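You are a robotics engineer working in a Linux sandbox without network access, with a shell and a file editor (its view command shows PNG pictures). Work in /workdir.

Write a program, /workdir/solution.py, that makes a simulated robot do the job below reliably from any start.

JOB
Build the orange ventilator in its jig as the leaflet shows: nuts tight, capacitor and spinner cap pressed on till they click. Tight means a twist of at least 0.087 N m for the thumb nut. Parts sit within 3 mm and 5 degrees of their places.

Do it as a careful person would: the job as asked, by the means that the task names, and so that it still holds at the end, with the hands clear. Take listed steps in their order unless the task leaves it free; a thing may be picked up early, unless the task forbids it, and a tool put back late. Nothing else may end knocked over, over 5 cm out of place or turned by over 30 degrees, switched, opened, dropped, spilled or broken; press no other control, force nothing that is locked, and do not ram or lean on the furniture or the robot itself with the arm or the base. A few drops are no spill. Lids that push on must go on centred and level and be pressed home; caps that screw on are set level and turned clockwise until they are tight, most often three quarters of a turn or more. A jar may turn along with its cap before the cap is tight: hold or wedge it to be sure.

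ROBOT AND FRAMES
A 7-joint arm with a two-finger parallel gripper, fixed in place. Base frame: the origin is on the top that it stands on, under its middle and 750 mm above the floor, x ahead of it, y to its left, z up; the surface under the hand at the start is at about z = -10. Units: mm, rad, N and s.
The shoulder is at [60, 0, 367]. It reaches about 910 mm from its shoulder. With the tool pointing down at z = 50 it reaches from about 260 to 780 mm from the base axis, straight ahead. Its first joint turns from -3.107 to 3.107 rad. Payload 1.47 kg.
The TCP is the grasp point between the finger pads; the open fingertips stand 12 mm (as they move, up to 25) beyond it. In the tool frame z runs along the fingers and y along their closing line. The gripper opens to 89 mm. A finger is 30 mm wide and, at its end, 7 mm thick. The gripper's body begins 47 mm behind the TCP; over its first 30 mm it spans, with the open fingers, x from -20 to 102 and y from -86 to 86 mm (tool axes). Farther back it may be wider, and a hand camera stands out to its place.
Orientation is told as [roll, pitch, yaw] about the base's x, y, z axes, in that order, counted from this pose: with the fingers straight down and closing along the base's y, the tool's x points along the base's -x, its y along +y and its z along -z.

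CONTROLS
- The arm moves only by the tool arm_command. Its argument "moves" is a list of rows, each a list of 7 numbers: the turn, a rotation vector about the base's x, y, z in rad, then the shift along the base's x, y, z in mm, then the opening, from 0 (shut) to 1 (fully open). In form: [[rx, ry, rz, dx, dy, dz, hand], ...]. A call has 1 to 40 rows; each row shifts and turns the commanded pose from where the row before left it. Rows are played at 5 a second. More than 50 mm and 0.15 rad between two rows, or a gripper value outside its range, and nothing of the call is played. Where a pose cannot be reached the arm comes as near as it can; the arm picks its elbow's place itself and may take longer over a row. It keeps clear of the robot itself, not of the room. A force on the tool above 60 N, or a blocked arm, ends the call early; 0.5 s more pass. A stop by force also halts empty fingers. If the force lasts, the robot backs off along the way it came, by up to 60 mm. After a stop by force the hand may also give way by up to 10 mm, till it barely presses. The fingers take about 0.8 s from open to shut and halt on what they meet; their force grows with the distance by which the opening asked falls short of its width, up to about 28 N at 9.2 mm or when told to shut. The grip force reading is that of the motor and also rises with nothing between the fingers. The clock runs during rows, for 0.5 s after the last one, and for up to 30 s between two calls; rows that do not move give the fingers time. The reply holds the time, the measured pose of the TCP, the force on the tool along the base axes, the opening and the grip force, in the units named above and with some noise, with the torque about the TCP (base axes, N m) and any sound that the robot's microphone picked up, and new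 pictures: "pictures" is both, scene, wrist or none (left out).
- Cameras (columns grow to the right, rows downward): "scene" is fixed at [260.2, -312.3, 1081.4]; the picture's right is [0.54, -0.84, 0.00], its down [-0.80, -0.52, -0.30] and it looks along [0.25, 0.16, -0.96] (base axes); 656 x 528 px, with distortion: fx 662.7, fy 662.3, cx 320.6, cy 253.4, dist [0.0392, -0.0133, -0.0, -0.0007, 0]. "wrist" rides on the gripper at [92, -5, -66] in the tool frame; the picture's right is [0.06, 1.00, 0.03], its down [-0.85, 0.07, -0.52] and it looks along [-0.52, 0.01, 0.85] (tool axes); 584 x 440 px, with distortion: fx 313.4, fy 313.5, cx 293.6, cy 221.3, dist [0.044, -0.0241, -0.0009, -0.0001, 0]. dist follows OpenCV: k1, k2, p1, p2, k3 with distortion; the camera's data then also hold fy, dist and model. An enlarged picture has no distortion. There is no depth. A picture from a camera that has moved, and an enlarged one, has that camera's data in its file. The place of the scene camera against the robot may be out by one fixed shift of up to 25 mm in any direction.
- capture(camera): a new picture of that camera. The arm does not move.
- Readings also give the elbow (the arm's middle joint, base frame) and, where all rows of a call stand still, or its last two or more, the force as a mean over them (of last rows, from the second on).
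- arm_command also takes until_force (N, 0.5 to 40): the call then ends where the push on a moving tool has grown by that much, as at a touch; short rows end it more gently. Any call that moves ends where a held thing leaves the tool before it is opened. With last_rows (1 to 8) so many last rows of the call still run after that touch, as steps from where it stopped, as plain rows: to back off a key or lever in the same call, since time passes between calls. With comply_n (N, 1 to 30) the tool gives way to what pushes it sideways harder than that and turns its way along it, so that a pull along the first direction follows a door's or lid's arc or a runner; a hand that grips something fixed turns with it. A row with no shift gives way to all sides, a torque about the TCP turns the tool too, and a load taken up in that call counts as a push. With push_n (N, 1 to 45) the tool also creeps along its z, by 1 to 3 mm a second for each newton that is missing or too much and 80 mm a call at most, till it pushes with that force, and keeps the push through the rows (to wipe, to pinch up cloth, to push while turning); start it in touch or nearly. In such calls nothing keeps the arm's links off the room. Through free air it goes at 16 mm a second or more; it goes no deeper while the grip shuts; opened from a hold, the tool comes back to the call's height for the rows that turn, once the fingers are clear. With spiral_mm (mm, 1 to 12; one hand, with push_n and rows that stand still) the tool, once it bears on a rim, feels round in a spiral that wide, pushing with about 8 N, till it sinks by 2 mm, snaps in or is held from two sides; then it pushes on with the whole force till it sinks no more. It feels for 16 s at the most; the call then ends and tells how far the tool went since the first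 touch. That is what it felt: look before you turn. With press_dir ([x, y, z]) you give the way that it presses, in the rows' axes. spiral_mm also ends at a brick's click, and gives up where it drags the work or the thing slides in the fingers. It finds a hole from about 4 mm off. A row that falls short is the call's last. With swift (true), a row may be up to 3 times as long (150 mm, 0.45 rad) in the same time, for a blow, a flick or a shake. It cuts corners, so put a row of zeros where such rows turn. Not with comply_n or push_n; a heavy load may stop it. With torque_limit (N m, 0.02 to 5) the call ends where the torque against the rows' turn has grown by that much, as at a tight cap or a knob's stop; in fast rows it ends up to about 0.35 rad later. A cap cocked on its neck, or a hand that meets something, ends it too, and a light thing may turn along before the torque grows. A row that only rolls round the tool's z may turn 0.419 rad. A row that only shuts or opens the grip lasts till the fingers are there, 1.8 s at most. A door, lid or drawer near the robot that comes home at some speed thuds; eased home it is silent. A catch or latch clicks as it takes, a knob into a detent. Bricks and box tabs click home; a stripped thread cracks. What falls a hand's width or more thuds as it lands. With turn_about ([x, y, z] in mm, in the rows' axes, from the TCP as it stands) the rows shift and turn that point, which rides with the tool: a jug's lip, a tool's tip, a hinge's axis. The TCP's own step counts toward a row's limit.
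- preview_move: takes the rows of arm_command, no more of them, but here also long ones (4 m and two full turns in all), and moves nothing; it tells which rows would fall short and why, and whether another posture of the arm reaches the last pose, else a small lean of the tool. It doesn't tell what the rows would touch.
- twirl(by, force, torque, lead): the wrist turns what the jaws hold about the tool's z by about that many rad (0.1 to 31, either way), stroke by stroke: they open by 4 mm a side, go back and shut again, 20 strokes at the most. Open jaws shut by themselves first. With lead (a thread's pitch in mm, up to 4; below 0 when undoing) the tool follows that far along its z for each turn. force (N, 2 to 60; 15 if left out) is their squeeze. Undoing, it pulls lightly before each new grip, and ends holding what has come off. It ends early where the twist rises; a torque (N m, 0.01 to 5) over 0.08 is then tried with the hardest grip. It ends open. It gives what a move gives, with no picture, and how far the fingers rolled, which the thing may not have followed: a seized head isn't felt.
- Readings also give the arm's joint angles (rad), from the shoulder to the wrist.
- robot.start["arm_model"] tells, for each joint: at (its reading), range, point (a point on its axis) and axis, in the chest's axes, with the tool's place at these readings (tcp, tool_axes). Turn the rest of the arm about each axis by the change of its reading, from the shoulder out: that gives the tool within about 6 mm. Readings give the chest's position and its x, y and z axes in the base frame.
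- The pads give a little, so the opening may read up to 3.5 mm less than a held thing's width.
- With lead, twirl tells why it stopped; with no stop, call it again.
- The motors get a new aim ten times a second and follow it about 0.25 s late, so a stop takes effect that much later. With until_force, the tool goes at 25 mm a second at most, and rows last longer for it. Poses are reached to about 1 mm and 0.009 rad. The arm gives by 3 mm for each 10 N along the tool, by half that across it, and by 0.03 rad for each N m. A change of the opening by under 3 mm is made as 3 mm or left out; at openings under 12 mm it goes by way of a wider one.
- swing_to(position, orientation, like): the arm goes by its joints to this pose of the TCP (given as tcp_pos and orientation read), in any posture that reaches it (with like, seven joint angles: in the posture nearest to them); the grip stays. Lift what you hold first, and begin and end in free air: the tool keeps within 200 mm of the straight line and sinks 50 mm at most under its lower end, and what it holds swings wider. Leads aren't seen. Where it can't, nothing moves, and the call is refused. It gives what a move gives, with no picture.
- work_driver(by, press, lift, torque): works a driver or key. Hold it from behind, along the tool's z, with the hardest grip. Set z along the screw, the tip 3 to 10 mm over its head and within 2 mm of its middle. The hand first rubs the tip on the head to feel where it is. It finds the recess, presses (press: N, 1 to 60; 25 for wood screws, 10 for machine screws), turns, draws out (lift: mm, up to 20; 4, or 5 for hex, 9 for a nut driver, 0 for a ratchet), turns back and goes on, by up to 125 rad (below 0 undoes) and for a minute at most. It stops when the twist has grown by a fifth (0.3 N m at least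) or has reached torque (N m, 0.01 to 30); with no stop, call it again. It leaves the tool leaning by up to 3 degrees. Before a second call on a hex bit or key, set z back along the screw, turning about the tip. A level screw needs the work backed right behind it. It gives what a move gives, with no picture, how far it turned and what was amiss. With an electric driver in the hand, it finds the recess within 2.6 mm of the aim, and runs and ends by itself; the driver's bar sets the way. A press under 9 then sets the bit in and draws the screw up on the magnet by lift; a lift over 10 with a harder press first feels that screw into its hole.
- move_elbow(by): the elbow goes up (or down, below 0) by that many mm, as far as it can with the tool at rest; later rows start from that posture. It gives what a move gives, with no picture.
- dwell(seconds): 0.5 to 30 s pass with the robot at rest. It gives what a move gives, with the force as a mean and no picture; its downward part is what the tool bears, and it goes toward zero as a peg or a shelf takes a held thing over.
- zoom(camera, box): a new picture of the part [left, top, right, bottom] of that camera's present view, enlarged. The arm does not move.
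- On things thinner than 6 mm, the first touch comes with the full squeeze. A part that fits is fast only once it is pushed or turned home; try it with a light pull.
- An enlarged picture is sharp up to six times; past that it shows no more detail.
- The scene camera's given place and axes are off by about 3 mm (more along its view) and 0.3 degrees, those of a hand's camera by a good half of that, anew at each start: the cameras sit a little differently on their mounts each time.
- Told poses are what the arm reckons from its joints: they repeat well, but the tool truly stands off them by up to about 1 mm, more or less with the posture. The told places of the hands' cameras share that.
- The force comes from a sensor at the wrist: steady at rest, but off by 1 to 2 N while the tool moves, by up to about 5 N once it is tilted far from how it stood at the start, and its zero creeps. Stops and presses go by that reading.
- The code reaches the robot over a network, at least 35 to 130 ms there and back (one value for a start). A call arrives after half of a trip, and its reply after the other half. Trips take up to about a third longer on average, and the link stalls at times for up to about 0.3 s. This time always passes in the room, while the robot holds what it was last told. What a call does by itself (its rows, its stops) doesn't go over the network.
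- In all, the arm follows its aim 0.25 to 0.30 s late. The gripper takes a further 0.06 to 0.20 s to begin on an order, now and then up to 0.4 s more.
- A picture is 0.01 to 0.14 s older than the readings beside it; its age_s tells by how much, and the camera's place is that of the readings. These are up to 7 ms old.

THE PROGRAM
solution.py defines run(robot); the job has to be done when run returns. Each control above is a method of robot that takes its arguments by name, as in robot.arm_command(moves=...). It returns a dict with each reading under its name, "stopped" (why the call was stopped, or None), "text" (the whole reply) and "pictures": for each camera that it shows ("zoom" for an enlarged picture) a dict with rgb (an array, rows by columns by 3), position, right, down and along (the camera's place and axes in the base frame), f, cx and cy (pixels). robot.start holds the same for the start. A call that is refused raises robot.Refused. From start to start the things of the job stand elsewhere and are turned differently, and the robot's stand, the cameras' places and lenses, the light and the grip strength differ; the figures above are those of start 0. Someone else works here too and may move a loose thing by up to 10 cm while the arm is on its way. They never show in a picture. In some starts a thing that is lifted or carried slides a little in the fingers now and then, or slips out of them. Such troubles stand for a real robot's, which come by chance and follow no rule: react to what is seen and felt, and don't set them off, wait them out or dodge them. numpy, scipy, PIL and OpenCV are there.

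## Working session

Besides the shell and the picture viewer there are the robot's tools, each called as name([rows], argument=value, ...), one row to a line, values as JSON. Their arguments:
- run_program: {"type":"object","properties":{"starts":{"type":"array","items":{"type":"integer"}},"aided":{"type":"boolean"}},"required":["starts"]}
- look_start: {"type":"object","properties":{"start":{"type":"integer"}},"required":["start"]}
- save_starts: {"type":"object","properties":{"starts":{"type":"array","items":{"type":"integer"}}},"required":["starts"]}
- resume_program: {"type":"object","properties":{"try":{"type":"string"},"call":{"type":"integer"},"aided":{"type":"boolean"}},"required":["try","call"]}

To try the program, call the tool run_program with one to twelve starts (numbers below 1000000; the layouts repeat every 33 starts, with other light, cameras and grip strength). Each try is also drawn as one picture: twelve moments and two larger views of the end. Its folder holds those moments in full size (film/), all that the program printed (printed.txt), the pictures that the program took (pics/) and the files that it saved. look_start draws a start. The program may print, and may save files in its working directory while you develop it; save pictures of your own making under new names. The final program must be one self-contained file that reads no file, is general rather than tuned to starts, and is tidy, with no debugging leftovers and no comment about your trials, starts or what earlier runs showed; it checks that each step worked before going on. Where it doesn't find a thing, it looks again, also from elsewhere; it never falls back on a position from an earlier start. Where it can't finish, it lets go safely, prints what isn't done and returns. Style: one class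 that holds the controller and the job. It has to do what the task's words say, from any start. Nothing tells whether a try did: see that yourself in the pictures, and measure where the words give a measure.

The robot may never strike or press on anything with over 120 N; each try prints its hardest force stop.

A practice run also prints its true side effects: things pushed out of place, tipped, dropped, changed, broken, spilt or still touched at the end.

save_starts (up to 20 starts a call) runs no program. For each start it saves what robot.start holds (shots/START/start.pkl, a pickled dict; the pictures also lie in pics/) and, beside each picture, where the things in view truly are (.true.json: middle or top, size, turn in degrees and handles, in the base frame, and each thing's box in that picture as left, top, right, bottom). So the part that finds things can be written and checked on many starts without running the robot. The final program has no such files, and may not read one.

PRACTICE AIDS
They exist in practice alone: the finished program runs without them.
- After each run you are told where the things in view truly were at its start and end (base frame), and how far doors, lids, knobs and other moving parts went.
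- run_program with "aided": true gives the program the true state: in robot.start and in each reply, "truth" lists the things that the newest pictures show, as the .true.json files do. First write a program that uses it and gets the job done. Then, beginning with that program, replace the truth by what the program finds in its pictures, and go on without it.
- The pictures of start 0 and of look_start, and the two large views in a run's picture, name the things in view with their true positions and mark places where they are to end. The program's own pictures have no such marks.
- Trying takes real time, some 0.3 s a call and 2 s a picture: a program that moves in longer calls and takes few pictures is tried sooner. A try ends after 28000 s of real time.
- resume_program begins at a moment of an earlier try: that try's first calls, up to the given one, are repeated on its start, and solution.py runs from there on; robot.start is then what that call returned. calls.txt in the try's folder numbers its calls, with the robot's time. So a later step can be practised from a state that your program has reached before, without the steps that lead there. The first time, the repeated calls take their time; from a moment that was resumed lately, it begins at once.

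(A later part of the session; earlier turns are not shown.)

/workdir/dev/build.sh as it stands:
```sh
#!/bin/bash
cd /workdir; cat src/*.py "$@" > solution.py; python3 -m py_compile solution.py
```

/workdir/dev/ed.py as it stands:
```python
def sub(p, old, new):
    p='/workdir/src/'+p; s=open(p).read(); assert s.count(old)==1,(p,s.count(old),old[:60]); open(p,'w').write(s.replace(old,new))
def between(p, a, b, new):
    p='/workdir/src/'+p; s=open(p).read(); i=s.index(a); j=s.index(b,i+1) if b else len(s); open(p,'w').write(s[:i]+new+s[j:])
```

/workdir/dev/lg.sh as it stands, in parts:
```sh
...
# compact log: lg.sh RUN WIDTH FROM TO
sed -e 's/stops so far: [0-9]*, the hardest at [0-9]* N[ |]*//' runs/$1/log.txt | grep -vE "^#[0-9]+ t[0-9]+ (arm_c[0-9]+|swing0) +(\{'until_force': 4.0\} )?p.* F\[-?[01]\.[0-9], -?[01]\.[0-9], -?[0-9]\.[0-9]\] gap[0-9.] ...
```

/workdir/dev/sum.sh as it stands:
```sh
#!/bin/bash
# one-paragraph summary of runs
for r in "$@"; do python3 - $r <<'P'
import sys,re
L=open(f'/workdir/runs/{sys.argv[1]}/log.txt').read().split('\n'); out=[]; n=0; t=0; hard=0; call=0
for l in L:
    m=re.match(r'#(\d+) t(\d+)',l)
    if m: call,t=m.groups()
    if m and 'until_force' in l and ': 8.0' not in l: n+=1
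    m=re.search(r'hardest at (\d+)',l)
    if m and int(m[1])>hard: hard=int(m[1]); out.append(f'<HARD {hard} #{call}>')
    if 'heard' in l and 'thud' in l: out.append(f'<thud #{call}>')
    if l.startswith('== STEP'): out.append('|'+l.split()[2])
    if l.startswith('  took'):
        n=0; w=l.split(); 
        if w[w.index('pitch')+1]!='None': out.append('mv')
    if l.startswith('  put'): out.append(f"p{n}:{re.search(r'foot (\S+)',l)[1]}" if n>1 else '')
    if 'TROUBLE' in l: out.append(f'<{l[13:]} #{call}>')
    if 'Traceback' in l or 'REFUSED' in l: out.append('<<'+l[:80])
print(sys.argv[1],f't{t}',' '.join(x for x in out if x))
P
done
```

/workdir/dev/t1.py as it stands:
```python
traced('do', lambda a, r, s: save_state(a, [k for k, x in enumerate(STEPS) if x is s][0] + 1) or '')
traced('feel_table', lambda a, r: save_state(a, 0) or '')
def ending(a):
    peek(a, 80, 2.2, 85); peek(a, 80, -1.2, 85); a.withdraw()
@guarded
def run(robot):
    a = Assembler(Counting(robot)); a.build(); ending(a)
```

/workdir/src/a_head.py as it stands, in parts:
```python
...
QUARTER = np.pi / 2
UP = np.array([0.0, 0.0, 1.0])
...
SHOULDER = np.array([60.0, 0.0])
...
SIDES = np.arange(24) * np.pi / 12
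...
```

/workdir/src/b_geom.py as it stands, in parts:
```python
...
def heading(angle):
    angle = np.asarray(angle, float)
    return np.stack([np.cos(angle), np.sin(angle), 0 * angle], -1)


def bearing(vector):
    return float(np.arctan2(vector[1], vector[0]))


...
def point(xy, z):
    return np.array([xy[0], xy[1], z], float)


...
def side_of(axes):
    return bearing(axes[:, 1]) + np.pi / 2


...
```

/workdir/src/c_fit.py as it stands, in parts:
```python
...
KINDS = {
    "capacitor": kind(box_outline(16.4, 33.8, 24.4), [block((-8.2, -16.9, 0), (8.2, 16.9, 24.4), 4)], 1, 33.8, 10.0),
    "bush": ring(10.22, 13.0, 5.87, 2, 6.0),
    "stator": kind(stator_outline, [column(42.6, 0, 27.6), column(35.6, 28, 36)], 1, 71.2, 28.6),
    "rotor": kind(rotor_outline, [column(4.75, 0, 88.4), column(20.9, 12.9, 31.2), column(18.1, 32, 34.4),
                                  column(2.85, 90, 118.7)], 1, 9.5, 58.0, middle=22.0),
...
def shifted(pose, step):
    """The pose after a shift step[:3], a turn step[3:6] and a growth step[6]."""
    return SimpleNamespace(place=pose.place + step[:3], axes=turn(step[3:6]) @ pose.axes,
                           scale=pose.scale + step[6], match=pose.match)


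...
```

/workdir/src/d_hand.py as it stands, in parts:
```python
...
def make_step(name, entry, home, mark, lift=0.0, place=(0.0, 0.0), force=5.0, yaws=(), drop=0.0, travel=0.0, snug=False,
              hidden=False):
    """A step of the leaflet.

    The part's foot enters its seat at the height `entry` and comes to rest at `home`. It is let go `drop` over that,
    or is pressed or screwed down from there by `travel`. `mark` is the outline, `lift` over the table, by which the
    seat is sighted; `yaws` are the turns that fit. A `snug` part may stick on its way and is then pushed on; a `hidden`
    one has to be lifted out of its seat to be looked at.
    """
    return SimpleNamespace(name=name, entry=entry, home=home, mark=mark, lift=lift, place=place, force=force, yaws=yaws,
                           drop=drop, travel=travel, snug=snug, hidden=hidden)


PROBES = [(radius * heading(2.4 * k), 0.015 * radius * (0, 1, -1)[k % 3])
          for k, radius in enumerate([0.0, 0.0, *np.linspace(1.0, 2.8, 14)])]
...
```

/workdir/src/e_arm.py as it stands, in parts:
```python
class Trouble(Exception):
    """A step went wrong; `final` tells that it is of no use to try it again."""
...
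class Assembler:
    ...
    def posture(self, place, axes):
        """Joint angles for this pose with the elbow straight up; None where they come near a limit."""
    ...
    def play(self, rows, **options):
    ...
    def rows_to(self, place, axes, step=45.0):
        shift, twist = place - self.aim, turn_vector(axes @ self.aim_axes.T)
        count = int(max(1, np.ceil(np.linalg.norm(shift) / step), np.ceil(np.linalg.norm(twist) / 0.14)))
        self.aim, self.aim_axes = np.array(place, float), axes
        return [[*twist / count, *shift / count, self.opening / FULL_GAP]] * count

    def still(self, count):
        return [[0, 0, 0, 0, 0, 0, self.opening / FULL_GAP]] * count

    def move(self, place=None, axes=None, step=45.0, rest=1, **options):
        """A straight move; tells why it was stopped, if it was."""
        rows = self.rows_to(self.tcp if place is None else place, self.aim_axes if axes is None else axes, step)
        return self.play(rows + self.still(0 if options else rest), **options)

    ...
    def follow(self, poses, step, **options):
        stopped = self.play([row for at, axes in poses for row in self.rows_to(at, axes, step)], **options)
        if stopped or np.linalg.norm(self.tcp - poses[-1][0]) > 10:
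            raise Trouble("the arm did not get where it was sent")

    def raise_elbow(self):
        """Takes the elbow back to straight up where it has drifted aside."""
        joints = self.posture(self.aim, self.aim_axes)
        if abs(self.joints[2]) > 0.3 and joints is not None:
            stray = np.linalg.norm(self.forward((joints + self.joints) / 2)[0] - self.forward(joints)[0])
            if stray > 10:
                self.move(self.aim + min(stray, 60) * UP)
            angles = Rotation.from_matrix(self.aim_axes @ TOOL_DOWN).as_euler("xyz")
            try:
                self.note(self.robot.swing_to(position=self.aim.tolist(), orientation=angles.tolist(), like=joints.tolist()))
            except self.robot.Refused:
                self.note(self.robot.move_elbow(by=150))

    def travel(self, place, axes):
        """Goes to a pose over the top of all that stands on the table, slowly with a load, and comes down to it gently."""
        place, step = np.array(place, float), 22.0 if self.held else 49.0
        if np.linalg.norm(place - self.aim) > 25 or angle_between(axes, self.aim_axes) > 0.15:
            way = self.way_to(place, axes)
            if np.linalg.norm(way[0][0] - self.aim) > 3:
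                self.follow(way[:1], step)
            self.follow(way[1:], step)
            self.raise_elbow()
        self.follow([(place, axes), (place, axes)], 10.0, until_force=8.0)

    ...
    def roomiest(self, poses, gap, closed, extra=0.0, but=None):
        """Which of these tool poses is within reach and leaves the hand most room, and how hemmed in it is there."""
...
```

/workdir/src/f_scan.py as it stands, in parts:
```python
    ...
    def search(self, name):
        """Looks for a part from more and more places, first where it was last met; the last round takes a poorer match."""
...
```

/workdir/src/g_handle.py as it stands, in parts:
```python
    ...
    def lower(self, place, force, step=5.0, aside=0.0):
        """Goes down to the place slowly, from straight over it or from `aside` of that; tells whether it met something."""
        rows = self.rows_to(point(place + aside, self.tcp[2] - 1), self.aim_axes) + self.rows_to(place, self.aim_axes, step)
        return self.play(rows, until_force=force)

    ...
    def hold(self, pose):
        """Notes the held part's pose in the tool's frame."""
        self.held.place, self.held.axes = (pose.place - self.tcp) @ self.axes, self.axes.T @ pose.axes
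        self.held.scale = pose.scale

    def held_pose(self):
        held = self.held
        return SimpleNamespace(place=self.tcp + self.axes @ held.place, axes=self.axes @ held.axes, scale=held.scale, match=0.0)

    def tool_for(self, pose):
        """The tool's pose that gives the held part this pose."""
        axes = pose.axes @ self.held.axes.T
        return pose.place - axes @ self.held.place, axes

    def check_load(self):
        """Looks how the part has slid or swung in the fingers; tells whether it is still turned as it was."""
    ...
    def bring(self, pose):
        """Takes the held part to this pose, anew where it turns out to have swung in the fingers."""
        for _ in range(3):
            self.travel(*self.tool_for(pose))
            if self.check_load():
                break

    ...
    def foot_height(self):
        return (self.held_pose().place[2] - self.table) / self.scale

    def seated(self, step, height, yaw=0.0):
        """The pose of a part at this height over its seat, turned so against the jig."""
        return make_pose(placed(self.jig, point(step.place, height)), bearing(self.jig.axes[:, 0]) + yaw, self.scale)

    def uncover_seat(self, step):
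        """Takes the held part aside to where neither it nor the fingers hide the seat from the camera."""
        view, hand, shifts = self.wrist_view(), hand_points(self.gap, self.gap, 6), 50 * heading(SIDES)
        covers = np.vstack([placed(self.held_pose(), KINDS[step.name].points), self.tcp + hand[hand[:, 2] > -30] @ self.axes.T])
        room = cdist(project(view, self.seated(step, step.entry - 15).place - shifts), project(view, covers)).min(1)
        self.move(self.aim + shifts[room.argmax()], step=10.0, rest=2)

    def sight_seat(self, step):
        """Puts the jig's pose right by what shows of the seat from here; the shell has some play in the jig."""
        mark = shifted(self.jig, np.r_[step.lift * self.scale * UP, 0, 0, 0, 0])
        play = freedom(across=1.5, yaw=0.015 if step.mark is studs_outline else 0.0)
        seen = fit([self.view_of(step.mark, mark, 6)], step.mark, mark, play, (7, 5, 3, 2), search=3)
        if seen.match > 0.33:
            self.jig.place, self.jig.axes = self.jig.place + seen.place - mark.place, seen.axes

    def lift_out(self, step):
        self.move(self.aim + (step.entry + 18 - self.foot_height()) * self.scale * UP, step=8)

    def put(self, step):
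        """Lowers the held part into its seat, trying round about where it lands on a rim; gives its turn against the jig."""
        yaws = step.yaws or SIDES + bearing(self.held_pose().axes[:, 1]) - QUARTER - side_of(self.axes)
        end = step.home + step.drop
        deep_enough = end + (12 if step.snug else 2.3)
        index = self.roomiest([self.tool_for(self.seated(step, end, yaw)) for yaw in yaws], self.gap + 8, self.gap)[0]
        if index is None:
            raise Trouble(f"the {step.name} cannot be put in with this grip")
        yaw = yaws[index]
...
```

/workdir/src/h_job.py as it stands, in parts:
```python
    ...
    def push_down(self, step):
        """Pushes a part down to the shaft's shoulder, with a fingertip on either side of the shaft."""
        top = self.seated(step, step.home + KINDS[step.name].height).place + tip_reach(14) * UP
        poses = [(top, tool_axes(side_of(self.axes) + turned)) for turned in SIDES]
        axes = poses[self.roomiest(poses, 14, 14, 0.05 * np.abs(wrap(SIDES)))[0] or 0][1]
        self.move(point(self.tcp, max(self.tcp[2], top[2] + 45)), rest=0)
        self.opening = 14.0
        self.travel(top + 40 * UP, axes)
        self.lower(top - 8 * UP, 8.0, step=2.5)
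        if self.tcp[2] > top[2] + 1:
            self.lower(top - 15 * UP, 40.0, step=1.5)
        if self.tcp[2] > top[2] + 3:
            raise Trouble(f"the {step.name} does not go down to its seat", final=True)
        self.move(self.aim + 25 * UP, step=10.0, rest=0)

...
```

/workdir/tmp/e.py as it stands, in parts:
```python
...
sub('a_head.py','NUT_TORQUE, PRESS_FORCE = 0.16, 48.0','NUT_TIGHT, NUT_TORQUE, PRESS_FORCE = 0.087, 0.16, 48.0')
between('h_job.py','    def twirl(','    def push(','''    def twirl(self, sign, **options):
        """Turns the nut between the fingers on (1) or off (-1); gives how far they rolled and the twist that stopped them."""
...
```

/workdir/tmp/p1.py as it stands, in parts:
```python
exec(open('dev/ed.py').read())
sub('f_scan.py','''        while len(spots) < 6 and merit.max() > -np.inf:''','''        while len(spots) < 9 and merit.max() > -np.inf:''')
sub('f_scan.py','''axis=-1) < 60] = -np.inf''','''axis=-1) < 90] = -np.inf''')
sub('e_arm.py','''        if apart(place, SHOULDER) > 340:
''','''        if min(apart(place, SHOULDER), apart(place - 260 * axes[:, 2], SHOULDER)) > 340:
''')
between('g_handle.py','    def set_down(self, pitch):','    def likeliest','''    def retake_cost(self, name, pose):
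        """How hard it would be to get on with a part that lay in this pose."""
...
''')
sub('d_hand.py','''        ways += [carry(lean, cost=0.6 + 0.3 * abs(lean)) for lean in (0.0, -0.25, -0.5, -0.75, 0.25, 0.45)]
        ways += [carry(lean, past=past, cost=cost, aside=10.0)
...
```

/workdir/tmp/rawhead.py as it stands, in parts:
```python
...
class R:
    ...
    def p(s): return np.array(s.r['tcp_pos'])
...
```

```bash
cd /workdir && python3 - <<'P'
import re,glob,numpy as np
ok=[];bad=[]
for f in sorted(glob.glob('runs/049*/log.txt')+glob.glob('runs/05*/log.txt')):
    q=0;p=''
    for l in open(f):
        if 'swing_to REFUSED' in l: bad.append((f[5:-8],q,p))
        elif ' swing0' in l: ok.append(abs(q))
        m=re.search(r'p(\[[^\]]*\]).*q3=(\S+)',l)
        if m: q=float(m[2]); p=np.round(eval(m[1])).astype(int).tolist()
print(np.histogram(ok,[0,.5,.8,1.1,1.4,1.7,2,4])[0]); print(bad)
P
awk '/^#167 /,/^#177 /' runs/053_start55/log.txt | sed -e 's/stops so far: [0-9]*, the hardest at [0-9]* N[ |]*//' -e 's/  */ /g' | cut -c1-150; awk '/^#150 /,/^#155 /' runs/053_start22/log.txt | cut -c1-130
```

```text
[302 204  91  27  13   4   3]
[('049_start35', -0.3, [304, -31, 247]), ('049_start35', -1.1, [315, -92, 295]), ('050_start0', -0.5, [325, -26, 244]), ('050_start40', -0.4, [313, -70, 254]), ('050_start40', -1.0, [262, -141, 288]), ('050_start42', -0.7, [294, -65, 266]), ('053_start22', -0.4, [305, -105, 246]), ('053_start55', -2.0, [351, 210, 216]), ('053_start55', -2.1, [351, 209, 207]), ('053_start55', -2.1, [352, 208, 215]), ('053_start55', -2.1, [352, 209, 206]), ('053_start55', -2.1, [352, 208, 216]), ('053_start55', -2.1, [352, 208, 200]), ('053_start55', -0.3, [345, 267, 132])]
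#167 t295 arm_c19 {'until_force': 8.0} p[351.9, 208.2, 110.2] e[0.2,-0.5,67.9] r[-3,-2,-1] F[0.3, -0.1, 0.2] gap20.5 gf28.1 q3=-1.2 out of reach, appr
 !! TROUBLE the arm did not get where it was sent
#168 t297 arm_c4 p[351.9, 208.6, 139.5] e[0.0,0.4,-0.7] r[-3,-2,-1] F[0.1, 0.3, 0.2] gap20.5 gf27.9 q3=-1.4 
#169 t298 arm_c3 p[351.6, 208.5, 200.0] e[-0.3,-0.1,0.5] r[-1,-6,2] F[-0.1, -0.1, -0.5] gap20.5 gf28.0 q3=-2.1 
#170 swing_to REFUSED it found no way there; nothing moved
#171 t300 move_0 {'by': 150} p[351.5, 208.6, 200.0] e[-0.1,0.1,0.0] r[-1,-7,4] F[0.0, -0.1, -0.5] gap20.5 gf27.6 q3=-2.1 out of reach, approached as f
#172 preview row 9 (row 9: the arm would meet the robot's body; short by 20.0 mm and 0.0 rad; another posture of the arm reaches the last pose)
#173 t306 arm_c22 p[354.3, 207.5, 155.7] e[0.1,-0.2,0.6] r[5,1,2] F[-0.3, 0.3, -0.2] gap20.5 gf28.5 q3=-2.1 
#174 t307 arm_c2 p[353.8, 207.3, 183.8] e[-0.5,-0.2,-1.0] r[3,2,3] F[-0.1, -0.3, -0.2] gap20.5 gf27.7 q3=-2.0 
#175 t310 swing0 p[354.1, 207.6, 184.1] e[0.3,0.3,0.3] r[-4,1,0] F[0.0, -0.1, 0.1] gap20.5 gf27.9 q3=-0.1 
#176 t314 arm_c16 {'until_force': 8.0} p[353.2, 207.7, 109.1] e[-1.0,-0.0,66.8] r[-2,2,-2] F[0.2, 0.1, 0.4] gap0.0 gf22.5 q3=-0.0 heard: thud | stoppe
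 !! TROUBLE the bush slipped out of the fingers
#177 t315 arm_c4 p[352.9, 207.5, 139.3] e[-0.3,-0.2,0.2] r[-2,2,0] F[0.1, -0.3, 0.4] gap0.0 gf22.7 q3=-0.0 
#150 t256 arm_c3  p[533.3, -155.5, 69.2] e[-0.7,0.2,-0.7] r[2,1,5] F[0.0, 0.1, -0.1] gap28.3 gf0.0 q3=0.1 
== state 2 at call 150

== STEP 2 stator
#151 t257 arm_c2  p[533.8, -155.3, 149.6] e[0.5,0.2,0.5] r[0,-5,7] F[0.2, 0.2, -0.1] gap88.8 gf0.1 q3=0.1 
#152 t261 arm_c17  p[305.1, -104.7, 245.5] e[-1.0,0.2,-0.0] r[1,0,1] F[0.3, 1.0, -0.3] gap88.8 gf0.0 q3=-0.4 
#153 swing_to REFUSED it found no way there; nothing moved
#154 t262 move_0 {'by': 150} p[305.1, -104.7, 245.5] e[0.0,0.0,0.0] r[0,1,0] F[0.2, 0.7, -0.4] gap88.8 gf0.1 q3=-0.4 out of reach,
#155 t263 arm_c2 {'until_force': 8.0} p[306.5, -105.6, 245.5] e[0.4,-0.7,-0.0] r[0,1,0] F[0.0, 0.7, -0.5] gap88.8 gf0.1 q3=-0.4 
```

```bash
cd /workdir && python3 - <<'P'
exec(open('dev/ed.py').read())
sub('e_arm.py', """    def raise_elbow(self):
        \"\"\"Takes the elbow back to straight up where it has drifted aside.\"\"\"
        joints = self.posture(self.aim, self.aim_axes)
        if abs(self.joints[2]) > 0.3 and""", """    def raise_elbow(self, drift=0.3):
        \"\"\"Takes the elbow back to straight up where it has drifted so far aside.\"\"\"
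        joints = self.posture(self.aim, self.aim_axes)
        if abs(self.joints[2]) > drift and""")
sub('e_arm.py', """            self.follow(way[1:], step)
            self.raise_elbow()
""", """            sweep_angle = np.ptp([bearing(at[:2] - SHOULDER) for at, _ in way])
            for leg in np.array_split(range(1, len(way)), int(sweep_angle / 0.7) + 1):
                self.follow([way[index] for index in leg], step)
                self.raise_elbow(0.6)
            self.raise_elbow()
""")
between('g_handle.py', "    def put(self, step):", None, "") if False else None
s=open('src/g_handle.py').read()
i=s.index("    def put(self, step):")
s=s[:i]+'''    def feel_foot(self, step, yaw):
        """Puts the held part's height right by touching the shaft's tip with its underside, beside the bore."""
        place, axes = self.tool_for(self.seated(step, step.entry - 8, yaw))
        if self.lower(place + 7 * axes[:, 1], 3.0, step=2.0):
            self.hold(shifted(self.held_pose(), np.r_[(step.entry - self.foot_height()) * self.scale * UP, 0, 0, 0, 0]))
        self.move(self.aim + 4 * UP, rest=0)

    def bear_down(self, limit):
        """Pushes straight down with up to this force for as long as the part sinks, making up for the arm's give."""
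        start, aim, rest, stalls = self.tcp, self.tcp, self.force, 0
        way = -0.3 * heading(bearing(start[:2] - SHOULDER)) - UP
        for _ in range(60):
            height, missing = self.tcp[2], limit - (self.force - rest)[2]
            shift = np.clip(0.5 * missing, -2, 3) * way + 0.8 * point(start - self.tcp, 0)
            aim = self.tcp if self.move(self.aim + shift, rest=2) else aim + shift
            stalls = stalls + 1 if missing < 3 and height - self.tcp[2] < 0.25 else 0
            if stalls > 5 or start[2] - self.tcp[2] > 34:
                break
        self.aim = aim
        self.play(self.rows_to(point(start, self.tcp[2]), self.aim_axes, 8.0) + self.still(1))

    def put(self, step):
        """Lowers the held part into its seat, trying round about where it lands on a rim; gives its turn against the jig."""
        yaws = step.yaws or SIDES + bearing(self.held_pose().axes[:, 1]) - QUARTER - side_of(self.axes)
        end = step.home + step.drop
        index = self.roomiest([self.tool_for(self.seated(step, end, yaw)) for yaw in yaws], self.gap + 8, self.gap)[0]
        if index is None:
            raise Trouble(f"the {step.name} cannot be put in with this grip")
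        yaw = yaws[index]
        self.bring(self.seated(step, step.entry + 18, yaw))
        if step.snug:
            self.uncover_seat(step)
        self.sight_seat(step)
        self.move(*self.tool_for(self.seated(step, step.entry + 4 + 4 * step.snug, yaw)), step=10, rest=2)
        if step.snug:
            self.feel_foot(step, yaw)
        for k, (aside, turned) in enumerate(PROBES):
            if step.hidden and k % 8 == 1:
                self.lift_out(step)
                self.check_load()
            place, axes = self.tool_for(self.seated(step, end - (0 if step.drop else 5), yaw + turned))
            if k:
                self.move(self.aim + 4 * UP, axes, rest=0)
            self.lower(place + aside, step.force, step=2.5)
            if step.snug and self.foot_height() < step.entry - 1.7:
                if self.foot_height() > step.entry - 12:
                    self.bear_down(14.0)
                return yaw
            if k == 1 and not (step.hidden or step.snug) and self.foot_height() > end + 2.3:
                self.check_load()
            if self.foot_height() < end + 2.3:
                if KINDS[step.name].radius < 50 or self.check_load() and self.foot_height() < end + 3.8:
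                    return yaw
                break
        self.lift_out(step)
        raise Trouble(f"the {step.name} does not go into its seat")
'''
open('src/g_handle.py','w').write(s)
sub('h_job.py', """        self.lower(top - 8 * UP, 8.0, step=2.5)
        if self.tcp[2] > top[2] + 1:
            self.lower(top - 15 * UP, 40.0, step=1.5)
""", """        self.lower(top - 8 * UP, 3.0, step=2.5)
        if self.tcp[2] > top[2] + 1:
            self.bear_down(50.0)
""")
sub('d_hand.py', "A `snug` part may stick on its way and is then pushed on; a `hidden`\n    one has", "A `snug` part hides its seat, and may have to be pushed on; a\n    `hidden` one has")
P
grep -n "PRESS_FORCE\|QUARTER =" src/a_head.py; grep -n "radius=\|def kind" src/c_fit.py; sed -n 195,215p src/c_fit.py; grep -n "def shifted" -A8 src/c_fit.py src/b_geom.py | cut -c1-170
```

```text
17:QUARTER = np.pi / 2
30:NUT_TIGHT, NUT_TORQUE, PRESS_FORCE = 0.087, 0.16, 48.0
183:def kind(outline, points, count, width, tips, middle=None):
191:                           radius=radius, middle=middle or height / 2, enough=0.54 if radius > 20 else 0.64)
    points = [column(radius, collar, height)] + [circle(COLLAR_RADIUS, 0.0, 24)[:, :3]] * bool(collar)
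    return kind(ring_outline(radius, height, bore, collar), points, count, 2 * radius, tips, (collar + height) / 2)


KINDS = {
    "capacitor": kind(box_outline(16.4, 33.8, 24.4), [block((-8.2, -16.9, 0), (8.2, 16.9, 24.4), 4)], 1, 33.8, 10.0),
    "bush": ring(10.22, 13.0, 5.87, 2, 6.0),
    "stator": kind(stator_outline, [column(42.6, 0, 27.6), column(35.6, 28, 36)], 1, 71.2, 28.6),
    "rotor": kind(rotor_outline, [column(4.75, 0, 88.4), column(20.9, 12.9, 31.2), column(18.1, 32, 34.4),
                                  column(2.85, 90, 118.7)], 1, 9.5, 58.0, middle=22.0),
    "spacer": ring(8.5, 11.3, 6.0, 1, 2.5),
    "front shell": kind(shell_outline, [column(45, 0, 32.3), column(14.4, 33, 46.4)]
                        + [column(8, 28, 32.3, 54 * heading(k * np.pi / 2)) for k in range(4)], 1, 28.8, 33.8, middle=30.0),
    "grommet": ring(7.03, 9.3, 3.6, 4, 1.5),
    "nut": ring(8.35, 12.15, 2.68, 4, 3.5, collar=COLLAR_HEIGHT),
    "impeller": kind(impeller_outline, [column(20.85, 0, 20.7), blade_points(np.linspace(22, 88, 16), np.linspace(0, 1, 20))
                                        .reshape(-1, 3)], 1, 41.7, 10.5, middle=15.0),
    "cap": kind(cap_outline, [column(CAP_RADIUS, 0, CAP_WAIST)]
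                + [circle(CAP_RADIUS * c, CAP_WAIST + CAP_DOME * s, 20)[:, :3] for c, s, _ in heading(SIDES[1:7])],
                1, 28.0, 2.5, middle=9.0),
}
src/c_fit.py:232:def shifted(pose, step):
src/c_fit.py-233-    """The pose after a shift step[:3], a turn step[3:6] and a growth step[6]."""
src/c_fit.py-234-    return SimpleNamespace(place=pose.place + step[:3], axes=turn(step[3:6]) @ pose.axes,
src/c_fit.py-235-                           scale=pose.scale + step[6], match=pose.match)
src/c_fit.py-236-
src/c_fit.py-237-
src/c_fit.py-238-def swung(pose, pivot, vector):
src/c_fit.py-239-    return shifted(pose, np.r_[(turn(vector) - np.eye(3)) @ (pose.place - pivot), vector, 0])
src/c_fit.py-240-
```

```bash
cd /workdir && python3 - <<'P'
exec(open('dev/ed.py').read())
sub('g_handle.py', """        end = step.home + step.drop
""", """        end = step.home + step.drop
        deep_enough = step.entry - 1.4 if step.snug else end + 2.3
""")
sub('g_handle.py', """            if step.snug and self.foot_height() < step.entry - 1.7:
                if self.foot_height() > step.entry - 12:
                    self.bear_down(14.0)
                return yaw
            if k == 1 and not (step.hidden or step.snug) and self.foot_height() > end + 2.3:
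                self.check_load()
            if self.foot_height() < end + 2.3:
                if KINDS[step.name].radius < 50 or self.check_load() and self.foot_height() < end + 3.8:
""", """            if step.snug and step.entry - 12 < self.foot_height() < deep_enough:
                self.bear_down(14.0)
            if k == 1 and not (step.hidden or step.snug) and self.foot_height() > deep_enough:
                self.check_load()
            if self.foot_height() < deep_enough:
                if KINDS[step.name].radius < 50 or self.check_load() and (step.snug or self.foot_height() < deep_enough + 1.5):
""")
sub('h_job.py', "self.bear_down(50.0)", "self.bear_down(PRESS_FORCE + 4)")
P
dev/build.sh dev/harness.py dev/t1.py
```

```text
(no output)
```

run_program(starts=[22,55,88,49,76,53], aided=true)

```text
start 22: the program ran to its end; ended at 1667 s after 680 calls; force stops 0; side effects: none; picture: runs/058_start22/film.png
truly, at the start (base frame, mm): bronze bush middle [712.0, -435.0, 0.0], turned -58.0 degrees; bronze bush middle [409.0, -319.0, 0.0], turned -46.0 degrees; wound stator middle [341.0, -76.0, 11.0], turned 48.0 degrees; motor rotor middle [284.0, -22.0, 52.0], turned -136.0 degrees; nylon spacer middle [514.0, -259.0, -1.0], turned -101.0 degrees; front shell middle [514.0, 50.0, 16.0], turned -28.0 degrees; black grommet middle [638.0, -381.0, -2.0], turned 89.0 degrees; black grommet middle [548.0, -399.0, -2.0], turned 24.0 degrees; black grommet middle [409.0, -243.0, -2.0], turned -63.0 degrees; black grommet middle [415.0, -27.0, -2.0], turned 129.0 degrees; fan impeller middle [727.0, -299.0, 3.0], turned 25.0 degrees; thumb nut middle [182.0, -232.0, -1.0], turned -169.0 degrees; thumb nut middle [693.0,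 -128.0, -1.0], turned 61.0 degrees; thumb nut middle [585.0, -281.0, -1.0], turned -101.0 degrees; thumb nut middle [442.0, -337.0, -1.0], turned -166.0 degrees; run capacitor middle [588.0, -64.0, 2.0], turned -78.0 degrees
truly, at the end (base frame, mm): wound stator middle [535.0, -155.0, 39.0], turned 75.0 degrees; front shell middle [535.0, -156.0, 65.0], turned -47.0 degrees; black grommet middle [586.0, -157.0, 79.0], turned -34.0 degrees; black grommet middle [483.0, -153.0, 79.0], turned 81.0 degrees; fan impeller middle [539.0, -160.0, 112.0], turned 9.0 degrees; thumb nut middle [536.0, -104.0, 90.0], turned 110.0 degrees; thumb nut middle [483.0, -154.0, 90.0], turned -150.0 degrees; run capacitor middle [493.0, -194.0, 37.0], turned 133.0 degrees; spinner cap middle [535.0, -156.0, 134.0], turned -165.0 degrees; rear shell middle [527.0, -162.0, 50.0], turned -47.0 degrees; leaflet middle [733.0, 50.0, 116.0], turned -48.0 degrees; ring choke middle [787.0, -415.0, 0.0], turned -62.0 degrees
Trying again: the capacitor is not where it was.
Trying again: the capacitor slipped out of the fingers.
The ventilator is built.

start 55: the program ran to its end; ended at 1655 s after 660 calls; force stops 0; side effects: none; picture: runs/058_start55/film.png
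truly, at the start (base frame, mm): bronze bush middle [712.0, -435.0, 0.0], turned -58.0 degrees; bronze bush middle [409.0, -319.0, 0.0], turned -46.0 degrees; wound stator middle [341.0, -76.0, 11.0], turned 48.0 degrees; motor rotor middle [284.0, -22.0, 52.0], turned -136.0 degrees; nylon spacer middle [514.0, -259.0, -1.0], turned -101.0 degrees; front shell middle [514.0, 50.0, 16.0], turned -28.0 degrees; black grommet middle [638.0, -381.0, -2.0], turned 89.0 degrees; black grommet middle [548.0, -399.0, -2.0], turned 24.0 degrees; black grommet middle [409.0, -243.0, -2.0], turned -63.0 degrees; black grommet middle [415.0, -27.0, -2.0], turned 129.0 degrees; fan impeller middle [727.0, -299.0, 3.0], turned 25.0 degrees; thumb nut middle [182.0, -232.0, -1.0], turned -169.0 degrees; thumb nut middle [693.0, -128.0, -1.0], turned 61.0 degrees; thumb nut middle [585.0, -281.0, -1.0], turned -101.0 degrees; thumb nut middle [442.0, -337.0, -1.0], turned -166.0 degrees; run capacitor middle [588.0, -64.0, 2.0], turned -78.0 degrees
truly, at the end (base frame, mm): wound stator middle [533.0, -155.0, 39.0], turned 105.0 degrees; front shell middle [534.0, -156.0, 65.0], turned -48.0 degrees; black grommet middle [531.0, -206.0, 79.0], turned -80.0 degrees; fan impeller middle [533.0, -162.0, 112.0], turned -36.0 degrees; thumb nut middle [531.0, -207.0, 90.0], turned -166.0 degrees; run capacitor middle [491.0, -193.0, 37.0], turned 132.0 degrees; spinner cap middle [533.0, -155.0, 134.0], turned -160.0 degrees; rear shell middle [526.0, -162.0, 50.0], turned -48.0 degrees; leaflet middle [733.0, 50.0, 116.0], turned -48.0 degrees; ring choke middle [787.0, -415.0, 0.0], turned -62.0 degrees
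Trying again: the cap is not where it was.
The ventilator is built.

start 88: the program ran to its end; ended at 1551 s after 609 calls; force stops 0; side effects: none; picture: runs/058_start88/film.png
truly, at the start (base frame, mm): bronze bush middle [712.0, -435.0, 0.0], turned -58.0 degrees; bronze bush middle [409.0, -319.0, 0.0], turned -46.0 degrees; wound stator middle [341.0, -76.0, 11.0], turned 48.0 degrees; motor rotor middle [284.0, -22.0, 52.0], turned -136.0 degrees; nylon spacer middle [514.0, -259.0, -1.0], turned -101.0 degrees; front shell middle [514.0, 50.0, 16.0], turned -28.0 degrees; black grommet middle [638.0, -381.0, -2.0], turned 89.0 degrees; black grommet middle [548.0, -399.0, -2.0], turned 24.0 degrees; black grommet middle [409.0, -243.0, -2.0], turned -63.0 degrees; black grommet middle [415.0, -27.0, -2.0], turned 129.0 degrees; fan impeller middle [727.0, -299.0, 3.0], turned 25.0 degrees; thumb nut middle [182.0, -232.0, -1.0], turned -169.0 degrees; thumb nut middle [693.0, -128.0, -1.0], turned 61.0 degrees; thumb nut middle [585.0, -281.0, -1.0], turned -101.0 degrees; thumb nut middle [442.0, -337.0, -1.0], turned -166.0 degrees; run capacitor middle [588.0, -64.0, 2.0], turned -78.0 degrees
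truly, at the end (base frame, mm): front shell middle [534.0, -155.0, 65.0], turned -48.0 degrees; black grommet middle [586.0, -157.0, 79.0], turned 66.0 degrees; black grommet middle [482.0, -153.0, 79.0], turned 171.0 degrees; fan impeller middle [539.0, -160.0, 112.0], turned 9.0 degrees; thumb nut middle [536.0, -103.0, 90.0], turned -132.0 degrees; thumb nut middle [482.0, -153.0, 90.0], turned -101.0 degrees; run capacitor middle [492.0, -193.0, 37.0], turned 133.0 degrees; spinner cap middle [534.0, -156.0, 134.0], turned -165.0 degrees; rear shell middle [527.0, -162.0, 50.0], turned -48.0 degrees; leaflet middle [733.0, 50.0, 116.0], turned -48.0 degrees; ring choke middle [787.0, -415.0, 0.0], turned -62.0 degrees; cooling fan middle [864.0, -348.0, 6.0], turned -42.0 degrees
The ventilator is built.

start 49: the program ran to its end; ended at 1511 s after 624 calls; force stops 0; side effects: none; picture: runs/058_start49/film.png
truly, at the start (base frame, mm): bronze bush middle [275.0, 77.0, 1.0], turned 9.0 degrees; bronze bush middle [404.0, -232.0, 1.0], turned -151.0 degrees; wound stator middle [238.0, -52.0, 12.0], turned 136.0 degrees; motor rotor middle [361.0, -69.0, 53.0], turned -61.0 degrees; nylon spacer middle [340.0, -214.0, 0.0], turned 9.0 degrees; front shell middle [419.0, 39.0, 17.0], turned -33.0 degrees; black grommet middle [580.0, -6.0, -1.0], turned -177.0 degrees; black grommet middle [592.0, -40.0, -1.0], turned -34.0 degrees; black grommet middle [416.0, -134.0, -1.0], turned 22.0 degrees; black grommet middle [539.0, -466.0, -1.0], turned -85.0 degrees; fan impeller middle [683.0, -209.0, 5.0], turned 63.0 degrees; thumb nut middle [438.0, -264.0, 0.0], turned 33.0 degrees; thumb nut middle [424.0, -320.0, 0.0],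 turned 161.0 degrees; thumb nut middle [469.0, -221.0, 0.0], turned 83.0 degrees; thumb nut middle [568.0, -397.0, 0.0], turned 111.0 degrees; run capacitor middle [252.0, 232.0, 3.0], turned -172.0 degrees
truly, at the end (base frame, mm): wound stator middle [498.0, -85.0, 40.0], turned 149.0 degrees; front shell middle [499.0, -85.0, 66.0], turned -135.0 degrees; black grommet middle [550.0, -84.0, 80.0], turned -176.0 degrees; black grommet middle [498.0, -137.0, 80.0], turned -96.0 degrees; black grommet middle [446.0, -85.0, 80.0], turned 126.0 degrees; fan impeller middle [499.0, -78.0, 114.0], turned 141.0 degrees; thumb nut middle [550.0, -85.0, 91.0], turned -39.0 degrees; thumb nut middle [446.0, -85.0, 91.0], turned -43.0 degrees; thumb nut middle [498.0, -33.0, 91.0], turned 68.0 degrees; run capacitor middle [458.0, -125.0, 38.0], turned 135.0 degrees; spinner cap middle [499.0, -85.0, 135.0], turned 92.0 degrees; rear shell middle [491.0, -92.0, 51.0], turned -45.0 degrees; leaflet middle [705.0, 124.0, 134.0], turned -45.0 degrees; ring choke middle [711.0, -365.0, 1.0], turned -15.0 degrees
Trying again: the capacitor slipped out of the fingers.
Trying again: the nut slipped out of the fingers.
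The ventilator is built.

start 76: the program ran to its end; ended at 1612 s after 679 calls; force stops 0; side effects: none; picture: runs/058_start76/film.png
truly, at the start (base frame, mm): bronze bush middle [578.0, 360.0, -2.0], turned 135.0 degrees; bronze bush middle [484.0, -39.0, -2.0], turned 112.0 degrees; wound stator middle [567.0, 170.0, 9.0], turned -119.0 degrees; motor rotor middle [379.0, 300.0, 50.0], turned 32.0 degrees; nylon spacer middle [390.0, 23.0, -3.0], turned -7.0 degrees; front shell middle [670.0, 118.0, 14.0], turned -134.0 degrees; black grommet middle [366.0, 105.0, -4.0], turned 34.0 degrees; black grommet middle [175.0, -169.0, -4.0], turned -67.0 degrees; black grommet middle [779.0, 244.0, -4.0], turned 46.0 degrees; black grommet middle [589.0, 12.0, -4.0], turned 139.0 degrees; fan impeller middle [361.0, -122.0, 2.0], turned -150.0 degrees; thumb nut middle [273.0, -44.0, -2.0], turned -116.0 degrees; thumb nut middle [398.0, 203.0, -2.0], turned 77.0 degrees; thumb nut middle [339.0, 13.0, -2.0], turned -51.0 degrees; thumb nut middle [513.0, 295.0, -2.0], turned -149.0 degrees; run capacitor middle [542.0, -43.0, 0.0], turned -83.0 degrees
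truly, at the end (base frame, mm): wound stator middle [470.0, 80.0, 37.0], turned -176.0 degrees; front shell middle [470.0, 80.0, 63.0], turned 139.0 degrees; black grommet middle [467.0, 131.0, 78.0], turned 19.0 degrees; black grommet middle [522.0, 83.0, 78.0], turned 75.0 degrees; black grommet middle [474.0, 28.0, 78.0], turned 171.0 degrees; fan impeller middle [464.0, 82.0, 111.0], turned -144.0 degrees; thumb nut middle [522.0, 83.0, 88.0], turned -70.0 degrees; thumb nut middle [418.0, 76.0, 88.0], turned 10.0 degrees; thumb nut middle [473.0, 28.0, 88.0], turned -69.0 degrees; run capacitor middle [428.0, 117.0, 35.0], turned 49.0 degrees; spinner cap middle [470.0, 80.0, 132.0], turned -111.0 degrees; rear shell middle [463.0, 86.0, 48.0], turned -131.0 degrees; leaflet middle [689.0, -116.0, 135.0], turned -132.0 degrees; ring choke middle [219.0, -190.0, -1.0], turned -120.0 degrees
Trying again: the capacitor slipped out of the fingers.
Trying again: the arm did not get where it was sent.
Trying again: the arm did not get where it was sent.
Trying again: the nut slipped out of the fingers.
The ventilator is built.

start 53: the program ran to its end; ended at 1679 s after 601 calls; force stops 0; side effects: none; picture: runs/058_start53/film.png
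truly, at the start (base frame, mm): bronze bush middle [306.0, -125.0, -2.0], turned -3.0 degrees; bronze bush middle [665.0, -340.0, -2.0], turned -97.0 degrees; wound stator middle [368.0, -3.0, 10.0], turned -9.0 degrees; motor rotor middle [435.0, -207.0, 52.0], turned -165.0 degrees; nylon spacer middle [515.0, -309.0, -3.0], turned -97.0 degrees; front shell middle [525.0, 65.0, 15.0], turned -32.0 degrees; black grommet middle [724.0, -60.0, -4.0], turned 59.0 degrees; black grommet middle [455.0, -67.0, -4.0], turned -150.0 degrees; black grommet middle [538.0, -273.0, -4.0], turned -137.0 degrees; black grommet middle [457.0, 136.0, -4.0], turned -71.0 degrees; fan impeller middle [783.0, -258.0, 2.0], turned -14.0 degrees; thumb nut middle [573.0, -386.0, -3.0], turned -77.0 degrees; thumb nut middle [543.0, -227.0, -3.0], turned 59.0 degrees; thumb nut middle [427.0, -112.0, -3.0], turned 22.0 degrees; thumb nut middle [249.0, 56.0, -3.0], turned 19.0 degrees; run capacitor middle [492.0, 249.0, 0.0], turned -76.0 degrees
truly, at the end (base frame, mm): front shell middle [574.0, -93.0, 66.0], turned -39.0 degrees; black grommet middle [628.0, -86.0, 81.0], turned 65.0 degrees; black grommet middle [520.0, -98.0, 81.0], turned -154.0 degrees; fan impeller middle [580.0, -96.0, 116.0], turned 23.0 degrees; thumb nut middle [520.0, -98.0, 92.0], turned 13.0 degrees; thumb nut middle [568.0, -38.0, 92.0], turned -8.0 degrees; run capacitor middle [537.0, -139.0, 37.0], turned 141.0 degrees; spinner cap middle [574.0, -93.0, 138.0], turned -40.0 degrees; rear shell middle [567.0, -100.0, 50.0], turned -39.0 degrees; leaflet middle [757.0, 138.0, 131.0], turned -38.0 degrees; ring choke middle [837.0, -354.0, -1.0], turned -44.0 degrees
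The ventilator is built.
```

```bash
cd /workdir; dev/sum.sh 058_start{22,55,88,49,76,53} | sed 's/ it found no way there; nothing moved//g'; python3 - <<'P'
import re,glob
for f in sorted(glob.glob('runs/058*/log.txt')):
    b=open(f).read().split('== STEP 15')[-1].split('== STEP 16')[0].split('sight_seat')[-1]
    z=re.findall(r"arm_c\d+ (\{'until_force': (\d+)\.0\})? p\[[^,]*,[^,]*,([^\]]*)\].*?F\[([^,]*),([^,]*),([^\]]*)\]",b)
    print(f[5:-8],' '.join(f"{'u'+u+':' if u else ''}{float(p):.0f}/{float(fz):.0f}" for _,u,p,fx,fy,fz in z), 'maxlat',max(abs(complex(float(a[3]),float(a[4]))) for a in z).__round__(1), re.findall(r'foot (\S+) \(',b), re.findall(r'tilt (\d+)',b))
P
grep -B7 "did not get" runs/058_start76/log.txt | sed -e 's/stops so far: [0-9]*, the hardest at [0-9]* N[ |]*//' -e 's/  */ /g' | cut -c1-230
```

```text
058_start22 t1667 |0 <the capacitor is not where it was #67> |0 mv mv <the capacitor slipped out of the fingers #108> |0 mv mv |1 |2 |3 |4 |5 mv |6 |7 |8 |9 |10 |11 |12 |13 |14 |15 p2:137.4 |16
058_start55 t1655 |0 mv mv |1 mv <<#153 swing_to REFUSED <<#156 swing_to REFUSED |2 |3 |4 |5 |6 p2:49.0 |7 |8 |9 |10 p5:82.6 |11 p2:97.5 |12 |13 |14 |15 p2:111.2 |16 <the cap is not where it was #588> |16
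058_start88 t1551 |0 mv mv |1 |2 |3 |4 |5 mv |6 p2:50.3 |7 |8 |9 p2:84.0 |10 p2:83.6 |11 p2:97.0 |12 |13 |14 |15 p2:134.1 |16
058_start49 t1511 |0 mv <thud #86> <the capacitor slipped out of the fingers #86> |0 mv |1 |2 mv |3 |4 |5 |6 |7 |8 |9 |10 |11 |12 |13 <the nut slipped out of the fingers #462> |13 |14 p2:96.8 |15 p2:111.2 |16
058_start76 t1612 |0 mv <the capacitor slipped out of the fingers #83> |0 mv mv |1 |2 |3 |4 |5 |6 p2:49.9 |7 <the arm did not get where it was sent #307> |7 |8 |9 mv |10 <the arm did not get where it was sent #401> <<#404 swing_to REFUSED |10 <<#408 swing_to REFUSED <<#411 swing_to REFUSED mv p2:83.2 |11 p2:96.5 |12 mv <the nut slipped out of the fingers #501> |12 |13 |14 p2:96.8 |15 p2:110.7 |16
058_start53 t1679 |0 mv mv |1 |2 |3 |4 |5 |6 p2:49.5 |7 |8 |9 p2:82.6 |10 |11 |12 mv |13 |14 |15 <<#517 swing_to REFUSED p2:111.6 |16
058_start22 180/-2 u3:172/-1 176/-2 u6:170/-1 170/4 170/8 170/10 169/12 169/13 169/13 169/13 169/13 169/13 169/13 169/14 169/-1 169/-1 194/-1 194/-1 188/-1 u8:187/-1 u3:174/-0 174/4 174/9 174/13 173/16 172/19 172/22 171/26 170/29 169/32 166/33 164/33 161/33 157/32 154/33 151/32 148/33 148/37 148/43 148/48 147/50 148/51 148/51 148/53 148/51 148/51 148/52 148/2 173/-1 maxlat 6.8 ['137.4'] ['1']
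058_start49 179/-0 u3:170/1 174/0 u6:160/-6 160/0 160/5 158/6 158/6 157/6 156/6 155/6 154/6 153/6 152/6 152/6 151/6 150/6 149/6 149/6 148/7 147/6 147/6 146/6 144/6 143/6 142/6 142/6 140/7 140/7 140/9 140/10 140/7 140/7 140/10 141/-6 141/0 168/0 194/1 189/0 u8:189/0 u3:149/1 174/0 maxlat 1.6 ['111.2'] ['0']
058_start53 183/-2 u3:175/-1 179/-2 u6:144/-1 144/-1 170/-1 196/-1 191/-1 232/-1 u8:192/-0 u3:152/-0 176/-1 maxlat 1.3 ['111.6'] ['1']
058_start55 181/-0 u3:172/1 177/-0 u6:165/-3 165/3 165/6 164/8 163/8 161/8 160/9 159/9 158/8 156/7 155/8 153/8 152/8 151/8 149/8 148/8 147/8 145/8 144/8 143/9 143/10 143/10 143/12 143/12 143/11 143/10 143/-2 144/0 169/-0 193/-0 189/-0 u8:187/-0 u3:148/1 173/0 maxlat 1.4 ['111.2'] ['0']
058_start76 178/1 u3:169/1 173/1 u6:162/-2 162/4 161/9 161/9 159/10 158/10 156/9 155/10 154/10 153/10 152/10 150/10 149/9 148/10 146/10 145/10 144/10 143/10 142/10 141/10 140/10 139/13 139/12 139/12 139/12 139/12 139/10 139/13 139/-1 140/1 165/1 192/1 186/1 u8:186/1 u3:146/2 171/1 maxlat 2.9 ['110.7'] ['0']
058_start88 181/-0 u3:173/0 177/-1 u6:166/-4 166/2 166/6 166/8 165/9 165/9 165/10 165/10 165/10 165/10 165/10 165/10 165/-2 166/0 191/-0 193/-0 187/0 u8:188/0 u3:170/1 170/5 169/10 167/10 164/10 161/10 158/10 155/10 152/10 149/9 148/13 148/17 148/23 148/28 148/34 148/38 148/43 148/48 148/52 148/52 148/53 148/53 148/51 148/55 148/53 148/3 172/-1 maxlat 7.6 ['134.1'] ['0']
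#301 preview 10 (row 10: the arm would meet the robot's body; short by 25.0 mm and 0.122 rad; another posture of the arm reaches the last pose)
#302 preview w 6 (row 6: the arm would meet the robot's body; short by 10.0 mm and 0.035 rad; another posture of the arm reaches the last pose)
#303 preview w 7 (row 7: the arm would meet the robot's body; short by 23.0 mm and 0.105 rad; another posture of the arm reaches the last pose)
#304 preview w 7 (row 7: the arm would meet the robot's body; short by 23.0 mm and 0.122 rad; another posture of the arm reaches the last pose)
#305 preview w 9 (row 9: the arm would meet the robot's body; short by 28.0 mm and 0.087 rad; another posture of the arm reaches the last pose)
#306 preview every row is in reach
#307 t496 arm_c12 p[184.3, -198.9, 164.9] e[-11.9,-19.8,89.0] r[-47,-111,239] F[0.7, 0.6, 1.3] gap53.8 gf0.1 q3=0.8 out of reach, approached as far as the arm can: row 8 (row 8: the arm would meet the robot's body; short by 27.0 m
 !! TROUBLE the arm did not get where it was sent
--
#398 t639 arm_c3 p[523.4, 82.8, 125.5] e[-0.5,0.2,0.5] r[4,-1,1] F[0.5, 0.3, 0.9] gap21.1 gf0.2 q3=0.0 
== state 10 at call 398

== STEP 10 grommet
#399 t641 arm_c1 p[523.6, 83.0, 169.7] e[0.2,0.2,-0.9] r[1,3,1] F[0.4, 0.4, 0.9] gap88.9 gf0.1 q3=0.1 
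#400 t643 arm_c6 p[348.4, -67.2, 187.5] e[-0.5,-0.3,0.1] r[4,-1,-4] F[0.7, 0.3, 1.2] gap88.9 gf0.0 q3=-0.2 
#401 t646 arm_c6 p[185.4, -215.8, 246.7] e[11.1,0.8,-2.6] r[0,11,16] F[0.7, 0.3, 1.2] gap88.9 gf0.0 q3=-1.3 out of reach, approached as far as the arm can: row 6 (row 6: the arm would meet the robot's body; short by 12.0 mm and 0.
 !! TROUBLE the arm did not get where it was sent
```

```bash
cd /workdir && dev/build.sh && cp solution.py tmp/final_v2.py && wc solution.py && awk 'length>130' solution.py | wc -l && grep -nE "truth|open\(|pickle|start [0-9]|debug|TODO" solution.py
```

```text
 1782 11478 93610 solution.py
2
```

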